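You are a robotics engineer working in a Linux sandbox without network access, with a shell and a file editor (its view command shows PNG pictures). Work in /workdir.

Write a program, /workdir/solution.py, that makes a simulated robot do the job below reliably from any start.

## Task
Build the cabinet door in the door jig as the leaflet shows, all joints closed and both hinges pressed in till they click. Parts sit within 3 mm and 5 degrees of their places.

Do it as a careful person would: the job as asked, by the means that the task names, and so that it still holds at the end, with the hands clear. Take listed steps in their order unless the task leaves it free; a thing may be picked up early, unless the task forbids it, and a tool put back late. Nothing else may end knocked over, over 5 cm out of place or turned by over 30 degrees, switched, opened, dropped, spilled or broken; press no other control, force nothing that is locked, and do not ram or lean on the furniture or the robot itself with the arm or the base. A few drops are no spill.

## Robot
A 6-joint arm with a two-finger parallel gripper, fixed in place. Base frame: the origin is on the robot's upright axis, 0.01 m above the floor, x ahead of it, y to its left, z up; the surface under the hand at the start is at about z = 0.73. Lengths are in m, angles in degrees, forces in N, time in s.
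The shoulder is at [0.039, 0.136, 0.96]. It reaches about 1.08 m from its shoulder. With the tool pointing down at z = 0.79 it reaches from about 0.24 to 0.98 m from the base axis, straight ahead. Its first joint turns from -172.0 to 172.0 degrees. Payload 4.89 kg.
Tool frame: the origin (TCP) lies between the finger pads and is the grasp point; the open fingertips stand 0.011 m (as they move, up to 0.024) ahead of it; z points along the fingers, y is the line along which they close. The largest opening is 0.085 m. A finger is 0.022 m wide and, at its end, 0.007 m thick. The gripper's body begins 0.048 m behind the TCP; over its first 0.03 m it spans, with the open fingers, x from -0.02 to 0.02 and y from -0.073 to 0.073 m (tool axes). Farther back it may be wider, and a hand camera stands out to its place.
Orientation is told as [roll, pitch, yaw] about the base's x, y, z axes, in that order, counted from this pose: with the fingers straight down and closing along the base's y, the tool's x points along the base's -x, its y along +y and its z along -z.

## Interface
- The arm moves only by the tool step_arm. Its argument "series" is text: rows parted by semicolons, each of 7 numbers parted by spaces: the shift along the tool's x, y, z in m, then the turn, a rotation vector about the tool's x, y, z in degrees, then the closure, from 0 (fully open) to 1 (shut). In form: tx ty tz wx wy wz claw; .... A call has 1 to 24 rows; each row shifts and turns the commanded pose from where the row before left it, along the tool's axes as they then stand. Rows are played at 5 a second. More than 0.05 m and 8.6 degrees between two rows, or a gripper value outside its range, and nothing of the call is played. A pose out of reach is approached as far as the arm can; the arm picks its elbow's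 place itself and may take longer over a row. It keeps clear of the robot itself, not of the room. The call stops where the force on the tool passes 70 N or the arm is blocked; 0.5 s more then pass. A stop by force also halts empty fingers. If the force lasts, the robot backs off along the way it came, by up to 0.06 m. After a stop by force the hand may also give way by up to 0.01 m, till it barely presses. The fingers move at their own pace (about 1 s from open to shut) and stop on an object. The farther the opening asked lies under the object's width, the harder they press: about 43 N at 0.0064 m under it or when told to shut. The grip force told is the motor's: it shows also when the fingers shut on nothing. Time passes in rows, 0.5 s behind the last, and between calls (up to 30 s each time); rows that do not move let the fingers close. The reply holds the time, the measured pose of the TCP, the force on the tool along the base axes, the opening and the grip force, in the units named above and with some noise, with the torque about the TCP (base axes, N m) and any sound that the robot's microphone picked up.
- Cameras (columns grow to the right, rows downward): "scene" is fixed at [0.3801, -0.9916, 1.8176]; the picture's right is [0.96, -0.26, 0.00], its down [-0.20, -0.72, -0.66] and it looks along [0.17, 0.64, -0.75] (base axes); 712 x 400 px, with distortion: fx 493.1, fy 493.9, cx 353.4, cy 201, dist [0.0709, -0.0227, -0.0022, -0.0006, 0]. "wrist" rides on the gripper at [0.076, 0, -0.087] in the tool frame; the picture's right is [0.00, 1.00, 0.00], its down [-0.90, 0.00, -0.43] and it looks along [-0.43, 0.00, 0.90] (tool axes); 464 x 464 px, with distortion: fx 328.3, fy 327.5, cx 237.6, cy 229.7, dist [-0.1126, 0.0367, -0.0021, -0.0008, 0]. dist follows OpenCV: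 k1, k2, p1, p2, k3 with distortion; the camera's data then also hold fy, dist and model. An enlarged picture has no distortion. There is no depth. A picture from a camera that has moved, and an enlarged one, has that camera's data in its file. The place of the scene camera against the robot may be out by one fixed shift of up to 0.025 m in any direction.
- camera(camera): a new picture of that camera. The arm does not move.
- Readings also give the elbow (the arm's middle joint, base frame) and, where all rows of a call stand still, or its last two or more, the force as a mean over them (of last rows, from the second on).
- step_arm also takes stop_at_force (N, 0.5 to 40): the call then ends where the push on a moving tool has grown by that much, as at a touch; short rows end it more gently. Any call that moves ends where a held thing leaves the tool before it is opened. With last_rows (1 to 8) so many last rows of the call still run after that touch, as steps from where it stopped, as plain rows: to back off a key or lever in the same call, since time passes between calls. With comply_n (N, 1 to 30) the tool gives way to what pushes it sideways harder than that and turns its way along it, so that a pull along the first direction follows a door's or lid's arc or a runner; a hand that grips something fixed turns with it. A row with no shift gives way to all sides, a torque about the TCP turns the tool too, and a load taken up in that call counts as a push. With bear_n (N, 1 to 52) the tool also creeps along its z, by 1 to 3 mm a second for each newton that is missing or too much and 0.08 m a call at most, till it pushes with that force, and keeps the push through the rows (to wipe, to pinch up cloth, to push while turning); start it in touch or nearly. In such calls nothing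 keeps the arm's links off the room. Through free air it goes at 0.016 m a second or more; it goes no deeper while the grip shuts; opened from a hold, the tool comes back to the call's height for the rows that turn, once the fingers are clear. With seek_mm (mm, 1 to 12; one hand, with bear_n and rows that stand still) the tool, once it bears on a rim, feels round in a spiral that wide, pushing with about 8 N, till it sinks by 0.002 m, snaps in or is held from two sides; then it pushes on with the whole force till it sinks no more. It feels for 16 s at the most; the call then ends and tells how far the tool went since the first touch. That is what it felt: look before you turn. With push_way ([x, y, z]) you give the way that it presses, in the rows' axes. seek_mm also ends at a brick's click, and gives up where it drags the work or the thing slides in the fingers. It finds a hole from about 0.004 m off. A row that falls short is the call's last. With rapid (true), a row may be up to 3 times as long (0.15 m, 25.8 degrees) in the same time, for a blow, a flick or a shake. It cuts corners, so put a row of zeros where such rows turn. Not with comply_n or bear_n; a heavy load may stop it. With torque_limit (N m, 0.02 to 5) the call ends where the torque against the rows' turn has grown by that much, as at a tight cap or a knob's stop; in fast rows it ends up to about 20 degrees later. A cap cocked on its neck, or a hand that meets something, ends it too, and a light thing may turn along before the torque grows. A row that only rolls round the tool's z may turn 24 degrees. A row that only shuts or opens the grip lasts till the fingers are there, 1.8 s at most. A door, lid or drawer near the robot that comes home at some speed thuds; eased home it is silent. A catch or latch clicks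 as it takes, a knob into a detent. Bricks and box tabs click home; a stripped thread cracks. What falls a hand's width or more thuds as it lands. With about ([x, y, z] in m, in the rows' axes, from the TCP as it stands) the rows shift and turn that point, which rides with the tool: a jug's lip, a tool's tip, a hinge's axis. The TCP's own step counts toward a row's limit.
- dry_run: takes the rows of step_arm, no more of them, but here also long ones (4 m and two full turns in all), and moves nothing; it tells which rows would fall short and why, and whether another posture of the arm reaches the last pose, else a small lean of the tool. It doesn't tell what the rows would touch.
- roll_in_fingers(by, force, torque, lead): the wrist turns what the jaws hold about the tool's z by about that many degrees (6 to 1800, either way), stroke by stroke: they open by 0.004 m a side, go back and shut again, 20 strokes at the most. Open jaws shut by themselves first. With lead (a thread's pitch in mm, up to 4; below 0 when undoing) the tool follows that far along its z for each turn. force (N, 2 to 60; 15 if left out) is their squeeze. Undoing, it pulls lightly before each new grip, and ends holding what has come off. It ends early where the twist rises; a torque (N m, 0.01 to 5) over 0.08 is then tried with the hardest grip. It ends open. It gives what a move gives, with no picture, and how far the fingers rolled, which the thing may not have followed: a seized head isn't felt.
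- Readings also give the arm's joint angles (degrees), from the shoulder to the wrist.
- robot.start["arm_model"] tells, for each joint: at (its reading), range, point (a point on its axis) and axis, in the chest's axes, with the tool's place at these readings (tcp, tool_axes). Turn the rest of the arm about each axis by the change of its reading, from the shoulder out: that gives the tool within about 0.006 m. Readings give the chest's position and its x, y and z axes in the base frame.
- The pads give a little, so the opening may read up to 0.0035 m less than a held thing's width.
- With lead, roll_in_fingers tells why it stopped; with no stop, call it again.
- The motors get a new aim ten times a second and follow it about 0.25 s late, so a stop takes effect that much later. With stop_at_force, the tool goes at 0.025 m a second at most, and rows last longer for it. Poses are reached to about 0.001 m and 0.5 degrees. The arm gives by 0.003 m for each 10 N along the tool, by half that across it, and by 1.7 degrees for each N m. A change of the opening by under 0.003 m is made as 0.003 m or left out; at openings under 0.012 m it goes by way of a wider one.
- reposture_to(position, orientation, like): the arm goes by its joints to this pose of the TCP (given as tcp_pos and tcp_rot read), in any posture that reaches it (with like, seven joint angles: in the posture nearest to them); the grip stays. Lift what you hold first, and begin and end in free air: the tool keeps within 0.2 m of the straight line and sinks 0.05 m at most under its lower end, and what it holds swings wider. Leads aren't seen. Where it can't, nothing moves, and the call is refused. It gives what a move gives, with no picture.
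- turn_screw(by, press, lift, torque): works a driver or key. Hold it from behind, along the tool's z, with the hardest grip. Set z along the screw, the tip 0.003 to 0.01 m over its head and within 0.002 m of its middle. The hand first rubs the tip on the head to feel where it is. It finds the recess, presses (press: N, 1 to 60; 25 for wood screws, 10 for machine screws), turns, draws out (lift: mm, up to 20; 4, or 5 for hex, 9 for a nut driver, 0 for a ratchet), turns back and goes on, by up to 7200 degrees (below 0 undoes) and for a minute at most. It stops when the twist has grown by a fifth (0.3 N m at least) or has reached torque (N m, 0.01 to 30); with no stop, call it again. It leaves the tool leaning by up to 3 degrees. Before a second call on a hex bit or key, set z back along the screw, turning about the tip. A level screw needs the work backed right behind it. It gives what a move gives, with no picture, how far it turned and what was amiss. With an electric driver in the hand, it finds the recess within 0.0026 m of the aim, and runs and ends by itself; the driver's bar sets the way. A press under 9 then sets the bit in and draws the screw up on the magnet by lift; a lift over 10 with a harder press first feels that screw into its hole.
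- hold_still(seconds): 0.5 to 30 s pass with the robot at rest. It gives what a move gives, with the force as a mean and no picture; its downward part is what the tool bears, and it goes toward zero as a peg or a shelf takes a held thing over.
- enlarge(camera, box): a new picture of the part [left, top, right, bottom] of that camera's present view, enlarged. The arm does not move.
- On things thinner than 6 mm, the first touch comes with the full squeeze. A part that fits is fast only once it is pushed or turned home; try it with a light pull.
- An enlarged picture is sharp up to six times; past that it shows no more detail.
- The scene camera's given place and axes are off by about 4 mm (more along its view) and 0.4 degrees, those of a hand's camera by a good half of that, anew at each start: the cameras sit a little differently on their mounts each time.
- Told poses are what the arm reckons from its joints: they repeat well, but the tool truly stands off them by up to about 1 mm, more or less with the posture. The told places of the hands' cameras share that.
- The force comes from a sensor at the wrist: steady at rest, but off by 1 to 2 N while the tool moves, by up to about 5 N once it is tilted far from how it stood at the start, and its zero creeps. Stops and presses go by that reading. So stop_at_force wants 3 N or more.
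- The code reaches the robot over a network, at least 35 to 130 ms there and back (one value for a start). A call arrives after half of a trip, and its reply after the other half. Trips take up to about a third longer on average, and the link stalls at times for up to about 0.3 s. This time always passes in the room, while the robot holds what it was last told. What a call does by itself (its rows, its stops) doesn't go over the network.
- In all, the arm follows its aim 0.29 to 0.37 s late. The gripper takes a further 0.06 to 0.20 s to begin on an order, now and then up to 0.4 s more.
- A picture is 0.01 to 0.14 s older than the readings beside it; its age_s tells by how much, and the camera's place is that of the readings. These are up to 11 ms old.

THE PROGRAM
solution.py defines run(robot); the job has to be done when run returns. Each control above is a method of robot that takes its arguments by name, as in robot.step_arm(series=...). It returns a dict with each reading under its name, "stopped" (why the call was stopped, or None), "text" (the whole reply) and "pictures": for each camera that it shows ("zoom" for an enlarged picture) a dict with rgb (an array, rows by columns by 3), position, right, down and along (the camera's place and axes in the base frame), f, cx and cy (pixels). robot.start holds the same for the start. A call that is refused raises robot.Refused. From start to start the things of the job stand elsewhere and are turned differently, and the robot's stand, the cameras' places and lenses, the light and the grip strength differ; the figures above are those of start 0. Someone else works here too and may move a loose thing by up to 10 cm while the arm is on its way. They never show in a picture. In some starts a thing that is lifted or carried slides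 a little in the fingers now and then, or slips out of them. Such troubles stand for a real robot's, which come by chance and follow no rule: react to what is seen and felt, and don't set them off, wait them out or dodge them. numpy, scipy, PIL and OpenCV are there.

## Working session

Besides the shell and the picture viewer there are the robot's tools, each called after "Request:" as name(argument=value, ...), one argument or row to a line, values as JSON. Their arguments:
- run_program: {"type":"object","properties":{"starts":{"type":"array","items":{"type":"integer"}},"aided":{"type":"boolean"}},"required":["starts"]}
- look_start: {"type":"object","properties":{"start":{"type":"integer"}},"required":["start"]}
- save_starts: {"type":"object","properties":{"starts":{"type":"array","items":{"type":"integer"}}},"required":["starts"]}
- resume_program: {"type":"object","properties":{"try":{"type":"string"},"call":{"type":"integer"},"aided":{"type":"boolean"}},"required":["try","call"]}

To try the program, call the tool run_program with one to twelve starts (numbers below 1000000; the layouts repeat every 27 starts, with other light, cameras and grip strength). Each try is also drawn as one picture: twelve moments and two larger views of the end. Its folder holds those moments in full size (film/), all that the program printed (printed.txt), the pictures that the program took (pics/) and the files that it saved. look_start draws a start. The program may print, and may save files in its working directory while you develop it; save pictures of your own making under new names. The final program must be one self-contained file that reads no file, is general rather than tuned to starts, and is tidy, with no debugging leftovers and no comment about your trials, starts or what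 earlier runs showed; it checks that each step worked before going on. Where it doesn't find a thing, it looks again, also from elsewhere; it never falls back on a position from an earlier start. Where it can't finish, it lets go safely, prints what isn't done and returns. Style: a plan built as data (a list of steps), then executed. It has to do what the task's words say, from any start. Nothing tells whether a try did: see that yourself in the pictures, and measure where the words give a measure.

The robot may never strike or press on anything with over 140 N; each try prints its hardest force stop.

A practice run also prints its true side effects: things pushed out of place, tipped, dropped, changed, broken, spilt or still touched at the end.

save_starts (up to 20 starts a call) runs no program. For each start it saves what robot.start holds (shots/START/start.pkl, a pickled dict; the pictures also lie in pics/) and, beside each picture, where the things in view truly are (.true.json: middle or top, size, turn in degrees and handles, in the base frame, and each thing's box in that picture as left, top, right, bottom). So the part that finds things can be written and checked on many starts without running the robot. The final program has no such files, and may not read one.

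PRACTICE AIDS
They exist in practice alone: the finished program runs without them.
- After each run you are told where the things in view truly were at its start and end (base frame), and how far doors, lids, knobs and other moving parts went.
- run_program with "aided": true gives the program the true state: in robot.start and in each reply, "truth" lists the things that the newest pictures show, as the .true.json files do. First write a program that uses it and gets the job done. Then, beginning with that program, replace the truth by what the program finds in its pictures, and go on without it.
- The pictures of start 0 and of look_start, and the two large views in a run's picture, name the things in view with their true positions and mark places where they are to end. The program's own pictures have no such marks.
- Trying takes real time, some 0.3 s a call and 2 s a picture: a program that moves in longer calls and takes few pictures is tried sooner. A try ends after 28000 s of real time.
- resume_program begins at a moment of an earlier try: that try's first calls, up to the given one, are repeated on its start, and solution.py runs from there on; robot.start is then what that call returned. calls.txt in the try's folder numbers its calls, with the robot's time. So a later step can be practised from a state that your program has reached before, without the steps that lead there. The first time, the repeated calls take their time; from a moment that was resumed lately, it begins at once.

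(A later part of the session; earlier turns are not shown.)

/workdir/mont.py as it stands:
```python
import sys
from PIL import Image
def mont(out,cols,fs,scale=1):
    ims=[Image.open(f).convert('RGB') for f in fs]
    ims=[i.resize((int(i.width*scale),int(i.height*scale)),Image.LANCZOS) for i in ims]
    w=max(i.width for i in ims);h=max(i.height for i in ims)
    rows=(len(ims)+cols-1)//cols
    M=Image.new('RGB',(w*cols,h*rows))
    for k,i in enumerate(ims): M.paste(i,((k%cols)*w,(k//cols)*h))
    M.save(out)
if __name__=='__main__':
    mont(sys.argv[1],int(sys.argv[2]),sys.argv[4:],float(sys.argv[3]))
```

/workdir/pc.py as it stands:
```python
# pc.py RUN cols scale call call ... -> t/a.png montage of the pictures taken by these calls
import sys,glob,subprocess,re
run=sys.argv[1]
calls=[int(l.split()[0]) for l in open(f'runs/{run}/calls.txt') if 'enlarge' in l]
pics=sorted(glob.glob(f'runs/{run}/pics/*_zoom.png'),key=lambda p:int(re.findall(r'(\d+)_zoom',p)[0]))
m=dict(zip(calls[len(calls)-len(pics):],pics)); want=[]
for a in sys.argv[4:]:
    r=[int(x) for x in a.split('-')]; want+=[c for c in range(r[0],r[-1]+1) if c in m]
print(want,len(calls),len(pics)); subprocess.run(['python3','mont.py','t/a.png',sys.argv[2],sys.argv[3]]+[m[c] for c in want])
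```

```bash
cd /workdir && cat src/j_hands.py
```

```text
# ---------------------------------------------------------------- taking and putting

Hold = namedtuple("Hold", "grip twin rock opening start goal cost")
Drag = namedtuple("Drag", "tool gap vector")
SMALL_PARTS = END_RAIL, CENTER_RAIL, SLAT, HINGE
DOOR = Shape("room for the door", PALE, [block(400, 40, (0, 265))], spacing=30)
ROUND_THE_DOOR = Shape("room to work on the door", PALE, [block(440, (-70, 400), (-12, 250))], spacing=60)
GRID_STEPS = (0, 1), (0, -1), (1, 0), (-1, 0), (1, 1), (1, -1), (-1, 1), (-1, -1)
# Where the fingertips may rest on a thing: along it, as a share of its length, and aside (mm).
TOUCH_SPOTS = [(side * share, side * aside) for share, aside in ((0, 0), (0.2, 0), (0.35, 0), (0, 7), (0.45, 0))
               for side in (1, -1)][1:]
SLIDES = ([(size * np.sin(way), size * np.cos(way), 0) for size in (5, 10) for way in np.arange(8) * np.pi / 4]
          + [(0, down, side * angle) for down in (0, 5) for side in (1, -1) for angle in (4, 9, 16)])


def slat_on_edge(thing):
    return thing.shape is SLAT and abs(thing.pose[2, 2]) > 0.85


class Worker(Bench):
    """Takes loose parts up, keeps an eye on them in the hand and puts them down."""

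    def __init__(self, robot):
        super().__init__(robot)
        self.taken_from = self.in_hand = self.last_support = self.doubted = None
        self.rack_drawn, self.laid_aside, self.missed = 0.0, [], []

    # ---- choosing a hold

    def way_in(self, room, place, grip, wider=0.0):
        """(cost, opening, pose to start from) for taking a part at this place, or None."""
        tool = place @ grip.tool
        if tool[2, 2] > -0.3 or room.clearance(tool, grip.width) < 1.2 * MM:
            return None
        for cost, spare in enumerate((18, 12, 8, 5)):
            opening = grip.width + spare * MM + wider
            for back in (-tool[:3, 2], -place[:3, :3] @ grip.inward, Z):
                path = [moved(tool, back * distance) for distance in (0, 0.015, 0.035, 0.06)]
                if room.passes(path, opening + 2 * MM, None, 1.2 * MM):
                    return cost + self.strain(tool) + 2 * self.misses(tool), opening, path[-1]
        return None

    def misses(self, tool):
        """How often the hand has come to about this pose in vain."""
        return sum(all(np.less(apart(tool, missed), (0.015, 20))) for missed in self.missed)

    def strain(self, tool):
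        """Grows from 0 as the arm nears the limits of its joints."""
        kinematics = self.arm.kinematics
        q = kinematics.angles(tool)
        return 2 * ramp(np.minimum(q - kinematics.low, kinematics.high - q), 10, 0).sum()

    def best_hold(self, thing, goal_for=lambda grip: (0, None), place=None, limit=np.inf, extra=()):
        """The best way to take the thing, or None. goal_for(grip) gives (cost, the thing's goal) or None."""
        room, place = self.room([thing], extra), thing.pose if place is None else place
        best, rocks = None, [(np.eye(4), 0)] + [(rock, 1) for rock in ROCKING.get(thing.shape, ())]
        for grip in grips_for(thing.shape):
            if grip.cost >= limit:
                break
            ending = goal_for(grip)
            for twin, (rock, rocked) in itertools.product(thing.shape.twins, rocks) if ending else ():
                cost, gripped = grip.cost + ending[0] + 2 * rocked, place @ twin @ rock
                if cost >= limit or rocked and (grip.width > 0.03 or gripped[2, 2] < max(0.9, place[2, 2])):
                    continue
                entry = self.way_in(room, gripped, grip, 0.024 * rocked)
                if entry and cost + entry[0] < limit:
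                    limit = cost + entry[0]
                    best = Hold(grip, twin, rock, *entry[1:], ending[1], limit)
        return best

    def free_places(self, thing):
        """Poses in which the thing would lie well clear of all else on the bench: the two handiest for each turn."""
        rack, = self.all(SLAT_BLOCK)
        reserved = [Thing(SLAT_BLOCK, rack.pose @ shift(y=y)) for y in (-0.15, 0.15)]
        reserved.append(Thing(ROUND_THE_DOOR, self.jig.pose))
        others, places = self.room([thing], reserved).things, []
        postures = [T for T in resting_poses(thing.shape)[:3] if thing.shape is HINGE or abs(T[2, 1]) > 0.9]
        for posture, yaw in itertools.product(postures, heading(self.jig.pose[:3, 0]) + np.arange(0, 360, 30)):
            turned, spots = turn(Z, yaw) @ shift(*-apply(posture, thing.shape.middle)[:2]) @ posture, []
            for x, y in itertools.product(np.arange(0.45, 0.9, 0.035), np.arange(-0.6, 0.6, 0.035)):
                place = moved(turned, (x, y, self.level))
                on_bench = self.overhang(apply(place, thing.shape.corners)) < 0
                if on_bench and (gap := box_gap(boxes_of(thing, place), others)) > 0.015:
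                    cost = np.linalg.norm(place[:3, 3] - thing.middle) - 12 * gap + 2 * abs(np.hypot(x, y) - 0.68)
                    spots.append((cost, place))
            places += [place for _, place in sorted(spots, key=lambda pair: pair[0])[:8:7]]
        return places

    def onto(self, thing, places):
        """The goal_for of best_hold for putting the thing down at the first that will do of these (cost, place)."""
        room = self.room(without=[thing])

        def goal_for(grip):
            for cost, place in places:
                for tipped, release in enumerate(tippings(thing.shape, place)):
                    if entry := self.way_in(room, release, grip):
                        return cost + entry[0] + 2 * bool(tipped), place
            return None

        return remembered(goal_for)

    def covering(self, shape, place, but=None):
        """The loose small parts that are in the way of lifting a shape from this place, the highest first."""
        def blocks(other):
            gaps = [box_gap(boxes((shape.solids, moved(place, up * MM * Z))), boxes_of(other))
                    for up in (0, 6, 14, 25, 45)]
            return min(gaps) < min(gaps[0], 0) - 2 * MM

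        blocking = [other for other in self.loose(*SMALL_PARTS) if other is not but and blocks(other)]
        return sorted(blocking, key=lambda other: -other.middle[2])

    # ---- taking

    def refresh(self, thing):
        """Look at a loose part from close by."""
        shape, up = thing.shape, thing.pose[2, :3]
        two_ways = {END_RAIL: True, PLAIN_STILE: up[2] < 0.8, HINGE_STILE: up[1] > -0.8}.get(shape)
        sides = [side * (thing.pose @ GROOVES[shape])[:3, 0] for side in (1, -1) if two_ways]
        if two_ways and abs(sides[0][2]) > 0.8:
            sides = [side * thing.pose[:3, 1] for side in (1, -1)]
        views = self.look_at(thing, 2, max(0.2, 1.6 * shape.radius), sides)
        axes = [Y] * bool(two_ways and not thing.groove_seen) + [X, Z] * (shape is HINGE_STILE)
        places = [thing.pose] + [thing.pose @ turn(axis, 180) for axis in axes]
        tried = [self.fitted(shape, place, views, reaches, instead=thing)
                 for place in places for reaches in (FINE, COARSE + FINE[4:])]
        found, likeness = self.polished(*max(tried, key=lambda pair: pair[1]), views, instead=thing)
        if likeness < believable(shape):
            self.refute(thing, "is not where it was")
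        thing.pose, self.false_leads = found.pose, 0
        if two_ways and (shape is not HINGE_STILE or thing.pose[2, 1] > 0.5):
            if shape is not END_RAIL:
                views = self.look_at(thing, 2, 0.17, sides, enlarged=False)
            self.note_groove(thing, self.eye.groove_true(thing, views, self.things))

    @staticmethod
    def note_groove(board, evidence):
        """Add up what speaks for the side of a board's groove, and change sides if more speaks against it."""
        if board.groove_seen + evidence < 0:
            board.pose = board.pose @ turn(Y, 180)
        board.groove_seen = abs(board.groove_seen + evidence)

    def touch_down(self, way, free, force):
        """Edge along a way till the fingertips press with this force, against the reading in free air."""
        arm = self.arm
        for _ in range(4):
            arm.go(moved(arm.aim, 1.2 * MM * way), rest=2)
            if (free - arm.force) @ way > force:
                return

    def grasp(self, thing, hold):
        arm, grip, shape = self.arm, hold.grip, thing.shape
        thing.pose = thing.pose @ hold.twin
        arm.opening = hold.opening
        self.missed.append(thing.pose @ hold.rock @ grip.tool)
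        self.travel(hold.start)
        found, likeness = self.fitted(shape, thing.pose, self.snap(), FINE, instead=thing, leeway=spread(0.7, 0.5))
        if likeness > 0.7 * believable(shape) and mismatch(shape, found.pose, thing.pose) < 4 * MM:
            thing.pose = found.pose
        elif thing is not self.doubted:
            self.doubted = thing
            raise Setback(f"the {shape.name} is not seen under the fingers")
        self.doubted = None
        tool = thing.pose @ hold.rock @ grip.tool
        arm.go(between(arm.aim, tool, 0.4))
        if not arm.go(tool, 4 * MM, rest=1, stop_at_force=10) and apart(arm.at, tool)[0] > 2 * MM:
            arm.go(hold.start)
            raise Setback(f"the fingers met something beside the {shape.name}")
        if shape is SLAT and grip.width > 0.02:
            arm.wait()
            self.touch_down(tool[:3, 2], arm.force, 1.5)
        arm.set_opening(0)
        if not -4 * MM < arm.gap - grip.width < 2 * MM:
            arm.set_opening(max(hold.opening, arm.gap + 4 * MM))
            arm.go(hold.start)
            raise Setback(f"the fingers missed the {shape.name}")
        self.missed.pop()
        self.grip, self.taken_from = grip, thing.pose
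        thing.pose, thing.held = inv(arm.at) @ thing.pose @ hold.rock, True
        thing.pose = self.in_hand = moved(thing.pose, -Y * (thing.pose @ grip.tool)[1, 3])
        self.last_support = 1.0

    def take(self, thing, hold):
        """Grasp the thing and lift it till it is clear, or as clear as it gets."""
        self.grasp(thing, hold)
        arm, room, load = self.arm, self.room(), boxes_of(thing)
        path, clearances = [moved(arm.aim, height * MM * Z) for height in (0, 3)], [-np.inf, -1]
        for height in (8, 16, 30, 45, 55, *range(70, 220, 15)):
            path.append(moved(arm.aim, height * MM * Z))
            if (clearance := room.clearance(path[-1], arm.gap, load)) < -0.02:
                break
            clearances.append(min(clearance, 3 * MM) + 1e-6 * height)
            if height >= 55 and clearance > 3 * MM:
                break
        arm.play(path[:np.argmax(clearances) + 1])
        self.check_hold()

    # ---- holding

    def bands(self):
        """The held part's edge points in sight, parted into bands of the picture that are worth enlarging."""
        thing, camera = self.held, CAMERA @ self.eye.mount
        points = thing.shape.points[~thing.shape.hides(apply(inv(thing.pose), camera[:3, 3]), thing.shape.points)]
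        local = apply(inv(camera) @ thing.pose, points)
        flat = local[:, :2] / np.maximum(local[:, 2:], 0.01)
        seen = np.abs(flat).max(1) < 0.68
        points, rows = points[seen], flat[seen, 1]
        count = np.ceil(np.ptp(rows) / 0.5)
        band = np.minimum((rows - rows.min()) * count // np.ptp(rows), count - 1)
        return [apply(thing.place(self.arm.at), points[band == i]) for i in np.unique(band)]

    def sight_held(self, views):
        """Measure how the part sits in the fingers; it may have slid or turned between the pads."""
        thing, closing = self.held, np.abs(self.grip.tool[:3, 1])
        scene = self.others(thing)
        pads = shift(z=15 * MM)

        def tried(x, z, angle):
            start = shift(x * MM, 0, z * MM) @ pads @ turn(Y, angle) @ inv(pads) @ self.in_hand
            trial = Thing(thing.shape, start, held=True)
            self.eye.fit([trial], views, scene, FINE, {trial: spread(2 - 1.4 * closing, 0.3 + 1.2 * closing)})
            support = self.eye.joint_support(trial, views, scene)
            return support - 0.005 * np.linalg.norm((x, z, angle)), support, start, trial.pose

        tries = [tried(0, 0, 0)]
        if tries[0][1] < self.last_support - 0.06:
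            tries += [tried(*slide) for slide in SLIDES]
        _, self.last_support, self.in_hand, thing.pose = max(tries, key=lambda result: result[0])

    def held_corners(self):
        return apply(self.arm.at, self.held.corners)

    # ---- putting down

    def let_go(self, spare=10 * MM, upward=False):
        """Open the fingers and draw them back, or up."""
        thing, arm = self.held, self.arm
        thing.pose, thing.held = arm.at @ thing.pose, False
        arm.set_opening(min(OPEN, max(self.grip.width, arm.gap) + spare))
        way = Z if upward else -arm.aim[:3, 2]
        arm.play([moved(arm.aim, way * length * MM) for length in (4, 10, 18, 30, 50)], rest=2)

    def put_down(self, place):
        thing, arm, room = self.held, self.arm, self.room()
        release = next((T for T in tippings(thing.shape, place) if self.way_in(room, T, self.grip)), place)
        self.travel(moved(release, 0.04 * Z) @ inv(thing.pose))
        self.sight_held(self.snap() + [self.side_view(self.held_corners())])
        arm.go(moved(release, 0.016 * Z) @ inv(thing.pose), 0.015, rest=2)
        arm.feed(-Z, [(10, 3), (10, 1.5)], 5)
        self.check_hold()
        blocked = not room.passes([arm.aim @ shift(z=-back) for back in (0.025, 0.05)], arm.gap + 10 * MM, None, 0)
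        self.let_go(upward=blocked and abs(arm.aim[2, 1]) < 0.3)
        if release is not place:
            thing.pose = place

    # ---- dragging

    def touches(self, thing):
        """(tool pose, opening) with the fingertips on top of the thing, the steadiest first."""
        own, size = boxes_of(thing), np.ptp(thing.shape.corners, axis=0)
        along = thing.pose[:3, size.argmax()]
        pitches = 0, 10, -10, 22, -22, 35, -35
        for (share, aside), gap, pitch, yaw in itertools.product(TOUCH_SPOTS, (0.045, 0), pitches, (90, -90, 0, 180)):
            if gap and (thing.shape is HINGE or yaw % 180 == 0 or abs(share) > 0.3):
                continue
            spot = thing.middle + share * size.max() * along + aside * MM * np.cross(Z, along)
            tool = moved(tool_down(heading(along) + yaw, pitch), spot + 0.06 * Z) @ shift(z=-finger_reach(gap))
            for _ in range(6):
                tool = moved(tool, -Z * (left := box_gap(carried(hand_boxes(round(gap / MM)), tool), own)))
            if left < 0.5 * MM:
                yield tool, gap

    def best_drag(self, thing, goal_for):
        """The first straight leg of the shortest way to drag a thing to where it is most easily taken, or None.

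        A slat on its edge is drawn square to its length, so that it falls flat.
        """
        room, touches = self.room([thing]), sorted(self.touches(thing), key=lambda touch: self.misses(touch[0]))
        grid = 0.013 * turn(Z, heading(thing.pose[:3, np.ptp(thing.shape.corners, axis=0).argmax()]))[:3, :2]
        least = min(box_gap(boxes_of(thing), room.things), 0) - 1.5 * MM
        farthest = max(0, self.overhang(thing.middle[None])) + 0.01
        steps = GRID_STEPS[:2] if slat_on_edge(thing) else GRID_STEPS

        def fits(vector, gap=least):
            clear = box_gap(boxes_of(thing, moved(thing.pose, vector)), room.things) > gap
            return clear and self.overhang(thing.middle[None] + vector) < farthest

        def touch_at(vectors):
            vectors = [*vectors, vectors[0] + 0.04 * Z, vectors[-1] + 0.04 * Z]
            return next(((tool, gap) for tool, gap in touches
                         if room.passes((moved(tool, v) for v in vectors), gap, None, 2 * MM)), None)

        def ways():
            known, queue = {(0, 0): []}, [(0, 0)]
            for cell, step in ((cell, step) for cell in queue for step in steps):
                if (new := (cell[0] + step[0], cell[1] + step[1])) not in known:
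                    known[new] = known[cell] + [grid @ new]
                    if fits(grid @ new) and touch_at([grid @ new]):
                        queue.append(new)
                        yield known[new]

        best, limit = [], np.inf
        for way in itertools.islice(ways(), 700):
            hold = self.best_hold(thing, goal_for, moved(thing.pose, way[-1]), limit)
            remote = max(0, np.linalg.norm((thing.middle + way[-1])[:2]) - 0.9)
            if (cost := (hold.cost if hold else 15 + 100 * remote) + 3 * (not fits(way[-1], 0.015))) < limit:
                best, limit = way, cost - 0.5
            if limit < 3:
                break
        legs = [np.linspace(np.zeros(3), end, 2 * len(best)) for end in best[::-1]]
        return next((Drag(*touch, leg[-1]) for leg in legs if all(map(fits, leg)) and (touch := touch_at(leg))), None)

    def push_upright(self, way):
        """From above a leaning slat, push in its foot against this way; on a slanting top the fingertips skid."""
        arm, above = self.arm, self.arm.aim
        arm.go(moved(above, 0.014 * way))
        if arm.feed(-Z, [(64, 4)], 6):
            arm.feed(-way, [(20, 1.5)], 4)
            arm.go(moved(arm.aim, 8 * MM * way), rest=1)
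        arm.go(above, 0.015, rest=2)

    def drag(self, thing, drag):
        """Reach as far over the thing as there is room, press the fingertips lightly on it and draw it along."""
        arm, way = self.arm, unit(drag.vector)
        arm.opening = drag.gap
        self.missed.append(drag.tool)
        self.travel(moved(drag.tool, 0.04 * Z))
        if slat_on_edge(thing) and thing.pose[2, 2] * thing.pose[:3, 2] @ way < -0.07:
            self.push_upright(way)
        free = arm.force
        if arm.feed(-Z, [(34, 4)], 6):
            self.touch_down(-way, free, 2.5)
            arm.go(moved(arm.aim, 1.2 * MM * way), rest=2)
            if not arm.feed(-Z, [(16, 1.5)], 6):
                self.touch_down(-Z, free, 6)
                before = arm.at[:3, 3]
                arm.feed(way, [(np.linalg.norm(drag.vector) / MM, 5)], 25)
                thing.pose = moved(thing.pose, (arm.at[:3, 3] - before) * [1, 1, 0])
        arm.go(moved(arm.aim, 0.04 * Z), 0.015)

    def racked(self):
        """The slats that stand in the slat block."""
        rack, = self.all(SLAT_BLOCK)
        return [slat for slat in self.loose(SLAT) if box_gap(boxes_of(slat), boxes_of(rack)) < -9 * MM]

    def strays(self, *shapes):
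        """The loose parts, less the slats in their block."""
        racked = self.racked()
        return [part for part in self.loose(*shapes) if part not in racked]

    def rack_way(self):
        """The slat block, and the way along it toward the robot."""
        rack, = self.all(SLAT_BLOCK)
        return rack, -rack.pose[:3, 1] * np.sign(rack.pose[:3, 1] @ rack.middle)

    def behind_rack(self, part):
        """Whether the slat block would shove the part on its way back."""
        rack, inward = self.rack_way()
        now, later = (box_gap(boxes_of(part), boxes_of(rack, moved(rack.pose, -back * inward)))
                      for back in (0, self.rack_drawn))
        return later < min(now, 0) - 2 * MM

    def slide_rack(self):
        """Draw the slat block near while some of its slats are out of reach, and slide it back afterwards."""
        (rack, inward), slats = self.rack_way(), self.racked()

        def in_reach(drawn, spare):
            def reached(slat):
                place = pose(rack.pose[:3, :3], slat.middle + (drawn - self.rack_drawn) * inward)
                tools = [place @ grip.tool for grip in grips_for(SLAT) if grip.cost < 4]
                return any(self.arm.kinematics.angles(tool, -spare) is not None for tool in tools if tool[2, 2] < -0.99)
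            return all(map(reached, slats))

        needed = next((drawn for drawn in np.arange(0, 0.13, 0.01) if in_reach(drawn, 14 if drawn else 12)), 0.13)
        length = needed - self.rack_drawn
        if not slats or abs(length) < 8 * MM or in_reach(self.rack_drawn, 10) and not in_reach(0, 12):
            return
        handle = max(slats, key=lambda slat: (bool(self.best_hold(slat, limit=5)), slat.middle @ inward))
        self.refresh(handle)
        if not (hold := self.best_hold(handle)):
            return
        self.grasp(handle, hold)
        before = self.arm.at[:3, 3]
        self.arm.feed(inward * np.sign(length), [(abs(length) / MM, 5)], 25)
        self.arm.go(moved(self.arm.aim, -2 * MM * inward * np.sign(length)))
        gone = (self.arm.at[:3, 3] - before) @ inward
        self.let_go()
        self.rack_drawn += gone
        for thing in {rack, *slats} - {handle}:
            thing.pose = moved(thing.pose, gone * inward)
        views = self.look_at(rack, 2, 0.33)
        self.eye.fit(slats, views, self.things, COARSE, {slat: spread((5, 3, 0.5), (0.3, 0.3, 2)) for slat in slats})
        if np.median([self.eye.likeness(slat, views, self.things) for slat in slats]) < believable(SLAT):
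            self.lose(handle, "did not take its block along")
```

```bash
cd /workdir && cat src/i_grips.py src/l_plan.py src/g_room.py
```

```text
# ---------------------------------------------------------------- grips

Grip = namedtuple("Grip", "tool width inward cost")


def pinches(middle, size, closing, inward, offsets, tilts, depths):
    """Grips on a bar (mm), each with the tool's pose in the part's frame.

    The fingers close along one of the bar's axes and come in along another, tilted about the first.
    Offsets along the third axis, tilts and depths come as {value: cost}.
    """
    width, lengthwise = np.abs(closing) @ size * MM, np.abs(np.cross(closing, inward))
    grips = []
    for offset, tilt, depth, side in itertools.product(offsets, tilts, depths, (1, -1)):
        sine, cosine = np.sin(np.radians(tilt)), np.cos(np.radians(tilt))
        along = cosine * inward + sine * lengthwise
        tip = middle + offset * lengthwise + (depth - 11 * abs(sine) - np.abs(inward) @ size / 2) * inward
        axes = np.c_[np.cross(side * closing, along), side * closing, along]
        tool = pose(axes, tip * MM - finger_reach(width) * along)
        grips.append(Grip(tool, width, inward, offsets[offset] + tilts[tilt] + depths[depth]))
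    return grips


def remembered(goal_for):
    """The same function of a grip, but working each answer out only once."""
    known = {}
    return lambda grip: known[id(grip)] if id(grip) in known else known.setdefault(id(grip), goal_for(grip))


def either_way(costs):
    return {sign * value: cost for value, cost in costs.items() for sign in (1, -1)}


@functools.lru_cache(maxsize=None)
def grips_for(shape):
    """All grips on the shape, the best first."""
    origin, grips = np.zeros(3), []
    for way in (1, -1):
        if shape in (PLAIN_STILE, HINGE_STILE):
            size, tilts = (390, 19, 50), either_way({0: 0, 20: 1})
            grips += pinches(origin, size, Y, way * Z, either_way({30: 0, 0: 1, 50: 2}), tilts, {22: 0, 14: 1})
            grips += pinches(origin, size, Z, way * Y, either_way({0: 0, 30: 0.2, 50: 2}), tilts, {12: 0})
        elif shape in (END_RAIL, CENTER_RAIL):
            size = (np.ptp(shape.corners[:, 0]) / MM, 19, 144)
            offsets = either_way({0: 0, 20: 0.2, 40: 0.8, 58: 2})
            tilts = either_way({45: 0, 30: 0.1, 15: 0.2, 0: 0.2, 60: 1})
            grips += pinches(origin, size, X, way * Y, offsets, tilts, {16.5: 0, 12: 2, 7: 5, 5: 7})
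            grips += pinches(origin, size, Y, way * X, offsets, tilts, {28: 0, 16: 1.5})
        elif shape is SLAT:
            size = (139, 6, 39.5)
            offsets, tilts = either_way({0: 0, 20: 2, 40: 5, 56: 7}), either_way({0: 0, 25: 3})
            grips += pinches(origin, size, Y, way * Z, offsets, tilts, {16: 0, 11: 1})
            offsets, tilts = either_way({0: 0, 20: 0.5, 38: 2}), either_way({0: 0, 12: 1, 25: 2})
            grips += pinches(origin, size, Z, way * Y, offsets, tilts, {11: 0, 4.5: 1})
            for closing in (Y, Z):
                grips += pinches(origin, size, closing, way * X, {0: 8}, either_way({0: 0, 35: 0}), {22: 0})
        else:
            arm, size = np.array([0, -37, 8.5]), (17.5, 51, 13.9)
            tilts = {45: 0, 30: 0.5, 60: 0.5, 15: 1, 0: 1.5, -15: 2, -30: 2.5, -45: 3}
            grips += pinches(arm, size, X, way * Z, {10: 0, 0: 0.5, -10: 1.5}, tilts, {16: 0, 12: 1})
    if shape is HINGE:
        grips += pinches(arm, size, X, Y, {0: 0}, either_way({0: 1, 20: 0.5, 40: 0}), {32: 0})
    return sorted(grips, key=lambda grip: grip.cost)


# ---------------------------------------------------------------- the plan

Step = namedtuple("Step", "title action arguments")
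TRIES = 20
PLAN = [
    Step("find the jig and the parts", Builder.survey, ()),
    *[Step(f"fit the {name}", Builder.install, (name,)) for name in list(SEATS)[1:]],
    Step("check the door", Builder.check_door, ()),
    Step("take the hand away", Builder.stand_clear, ()),
]
RETREAT = [Step("put down what is held", Builder.put_back, ()), PLAN[-1]]


def carry_out(builder, step, tries):
    """True once the step has worked."""
    for attempt in range(tries):
        try:
            if attempt:
                builder.recover()
            step.action(builder, *step.arguments)
            return True
        except (Setback, GiveUp, builder.robot.Refused, ValueError, LookupError, ArithmeticError, cv2.error) as why:
            print(f"{step.title}: {why}")
            if isinstance(why, GiveUp):
                break
    return False


def run(robot):
    builder = Builder(robot)
    for index, step in enumerate(PLAN):
        if not carry_out(builder, step, TRIES):
            done = [last_step for last_step in RETREAT if carry_out(builder, last_step, 1)]
            print("Not done: " + "; ".join(left.title for left in PLAN[index:] if left not in done))
            return
    print("The door is built.")
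# ---------------------------------------------------------------- keeping clear

Boxes = namedtuple("Boxes", "middles axes halves")
BENCH = block((300, 2300), 4000, (-1000, 0))
ROBOT_STAND = block((-220, 120), 480, (-220, -141))
# Straight moves (up, toward the base) with which a way may begin or end.
LEADS = ((0.03, 0), (0.07, 0), (0.15, 0), (0.05, 0.1), (0.15, 0.12), (0.25, 0), (0.25, 0.08), (0.33, 0.05), (0.3, 0.2),
         (0.1, 0.22), (0.01, -0.08), (-0.08, 0), (-0.12, 0), (-0.15, 0.02), (-0.12, 0.08), (-0.13, 0.13))


def boxes(*placed):
    """The boxes round the solids of each (solids, pose)."""
    rows = [(apply(T, solid.middle), T[:3, :3], solid.half) for solids, T in placed for solid in solids]
    return Boxes(*map(np.array, zip(*rows)))


def carried(group, T):
    return Boxes(apply(T, group.middles), T[:3, :3] @ group.axes, group.halves)


def boxes_of(thing, place=None):
    return boxes((thing.shape.solids, thing.pose if place is None else place))


@functools.lru_cache(maxsize=None)
def hand_boxes(gap_mm):
    return boxes((hand_solids(gap_mm), np.eye(4)))


def ball_gaps(middles, radii, group):
    """The distance from each ball to each box."""
    local = np.einsum("abi,bij->abj", middles[:, None] - group.middles, group.axes)
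    return np.linalg.norm(np.maximum(np.abs(local) - group.halves, 0), axis=2) - radii[:, None]


def box_gap(first, second, enough=0.05):
    """The least distance between two groups of boxes, up to enough; below zero where they overlap."""
    i, j = np.nonzero(ball_gaps(first.middles, np.linalg.norm(first.halves, axis=1), second) < enough)
    if not len(i):
        return enough
    A, B = first.axes[i].transpose(0, 2, 1), second.axes[j].transpose(0, 2, 1)
    axes = unit(np.concatenate([A, B, np.cross(A[:, :, None], B[:, None]).reshape(-1, 9, 3) + 1e-9], axis=1))
    gaps = np.abs(axes @ (first.middles[i] - second.middles[j])[..., None])
    gaps -= np.abs(axes @ first.axes[i]) @ first.halves[i, :, None]
    gaps -= np.abs(axes @ second.axes[j]) @ second.halves[j, :, None]
    return min(enough, gaps.max(1).min())


class Room:
    """Tells how far the arm, with what it holds, keeps from its own stand, the bench and the things on that."""

    def __init__(self, kinematics, level, things):
        self.kinematics = kinematics
        self.things = boxes(*[(thing.shape.solids, thing.pose) for thing in things]) if things else None
        fixed = boxes(([BENCH], shift(z=level)), ([ROBOT_STAND], shift(*kinematics.shoulder)))
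        self.all = Boxes(*map(np.concatenate, zip(fixed, self.things))) if things else fixed

    def clearance(self, tool, gap, load=None):
        """Below zero where the pose is out of reach or touches. The load is boxes in the tool frame."""
        q = self.kinematics.angles(tool)
        if q is None:
            return -1.0
        middles, radii = self.kinematics.balls(q)
        hand = carried(hand_boxes(round(gap / MM)), tool)
        gaps = [ball_gaps(middles, radii, self.all).min() - 5 * MM, box_gap(hand, self.all),
                ball_gaps(middles[:12], radii[:12], hand).min()]
        if load is not None:
            load = carried(load, tool)
            gaps += [box_gap(load, self.all), ball_gaps(middles, radii, load).min() - 4 * MM]
        return min(gaps)

    def passes(self, poses, gap, load, margin):
        return all(self.clearance(T, gap, load) >= margin for T in poses)

    def swing(self, A, B, straight):
        """Poses from A to B with all joints turning evenly, or with the TCP kept to a straight line; or None."""
        start, end = self.kinematics.angles(A, slack=5), self.kinematics.angles(B)
        if start is None or end is None:
            return None
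        count = int(np.abs(end - start).max()) + 2
        fine = [self.kinematics.tool(q) for q in np.linspace(start, end, count)[1:-1]]
        if straight:
            fine = [pose(T[:3, :3], place) for T, place in zip(fine, np.linspace(A[:3, 3], B[:3, 3], count)[1:])]
            angles = [self.kinematics.angles(T, slack=5) for T in (A, *fine, B)]
            if any(q is None for q in angles) or np.abs(np.diff(angles, axis=0)).max() > 20:
                return None
        poses = [A]
        for T, following in zip(fine, fine[1:] + [B]):
            distance, angle = apart(poses[-1], following)
            if distance > 0.042 or angle > 7:
                poses.append(T)
        return poses[1:] + [B]

    def routes(self, start, goal, gap, load, cost, count):
        """Up to count free ways from start to goal, each as poses, keeping as well clear as can be found."""
        widest = min(min(self.clearance(T, gap, load) for T in (start, goal)) - 2 * MM, 0.025)
        for margin in sorted({max(share * widest, 1 * MM) for share in (1, 0.6, 0.3)}, reverse=True):
            if ways := list(itertools.islice(self._routes(start, goal, gap, load, cost, margin), count)):
                return ways
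        return []

    def _routes(self, start, goal, gap, load, cost, margin):
        """Ways that keep the margin; those that promise a low cost first."""
        def leads(T):
            inward = -unit(T[:3, 3] * [1, 1, 0])
            ways = [[T] + line(T, moved(T, up * Z + back * inward), 0.04) for up, back in LEADS]
            least = min(margin, self.clearance(T, gap, load))
            return [[T]] + [way for way in ways if self.passes(way[1:], gap, load, max(least, -0.01))]

        def promise(pair):
            out, home = pair
            return cost(out + [between(out[-1], home[-1], share) for share in np.linspace(0, 1, 20)] + home)

        def stops(A, B):
            yield []
            dice = np.random.default_rng(0)
            ends = self.kinematics.angles(A, slack=5), self.kinematics.angles(B)
            for _ in range(8 if all(q is not None for q in ends) else 0):
                detour = dice.normal([0, -20, 10, 0, 0, 0], [20, 12, 15, 25, 10, 40])
                yield [self.kinematics.tool(np.mean(ends, 0) + detour)]

        pairs = sorted(itertools.product(leads(start), leads(goal)), key=promise)
        searches = [(out, home, straight, stops(out[-1], home[-1]))
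                    for out, home in pairs for straight in ((False,) if load is None else (True, False))]
        for _ in range(9):
            for out, home, straight, choices in searches:
                corners = [out[-1], *next(choices, []), home[-1]]
                legs = [self.swing(a, b, straight) for a, b in zip(corners, corners[1:])]
                if all(leg and self.passes(leg[::3] + leg[1::3] + leg[2::3], gap, load, margin) for leg in legs):
                    way = out + [T for leg in legs for T in leg] + home[-2::-1]
                    thirds = [between(a, b, share) for a, b in zip(way, way[1:]) for share in (0.33, 0.67)]
                    if self.passes(thirds[2:], gap, load, margin / 2):
                        yield way[1:]
```

```bash
cd /workdir && python3 pc.py 060_start1030 4 0.7 652 664 677 697 699 705 721 726 730 740 748 750 757 760 775 786; awk '$1>=640 && $1<=740' runs/060_start1030/calls.txt | grep -v enlarge | cut -c1-110
```

```text
[652, 664, 677, 697, 699, 705, 721, 726, 730, 740, 748, 750, 757, 760, 775, 786] 544 544
641 1039.3 s step_arm
644 1045.7 s step_arm
646 1046.8 s step_arm
647 1049.5 s step_arm
648 1051.3 s step_arm
649 1053.5 s step_arm
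650 1061.5 s step_arm
651 1065.5 s step_arm
658 1069.5 s step_arm
659 1071.5 s step_arm
660 1073.4 s step_arm
661 1075.4 s step_arm
662 1077.3 s step_arm
663 1079.3 s step_arm
670 1083.5 s step_arm
671 1085.5 s step_arm
672 1087.2 s step_arm
673 1089.1 s step_arm
674 1090.5 s step_arm
675 1095.6 s step_arm
676 1097.9 s step_arm
679 1100.9 s step_arm
682 1104.8 s step_arm
685 1106.7 s step_arm
686 1109.0 s step_arm
688 1112.6 s step_arm
690 1115.4 s step_arm
692 1120.9 s step_arm
694 1124.2 s step_arm
696 1157.0 s step_arm
698 1160.3 s step_arm
701 1162.6 s step_arm
703 1169.5 s step_arm
704 1171.7 s step_arm
706 1178.4 s step_arm
707 1180.7 s step_arm
708 1182.1 s step_arm
709 1183.5 s step_arm
710 1184.8 s step_arm
711 1186.2 s step_arm
712 1187.5 s step_arm
713 1190.1 s step_arm
714 1191.5 s step_arm
715 1192.8 s step_arm
716 1194.2 s step_arm
717 1195.6 s step_arm
718 1196.9 s step_arm
719 1199.8 s step_arm
720 1201.5 s step_arm
722 1205.5 s step_arm
725 1211.7 s step_arm
727 1216.1 s step_arm
729 1219.8 s step_arm
731 1220.9 s step_arm
732 1223.7 s step_arm
733 1226.1 s step_arm
734 1228.3 s step_arm
735 1230.8 s step_arm
736 1232.4 s step_arm
737 1233.8 s step_arm
738 1237.0 s step_arm
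739 1239.4 s step_arm
```

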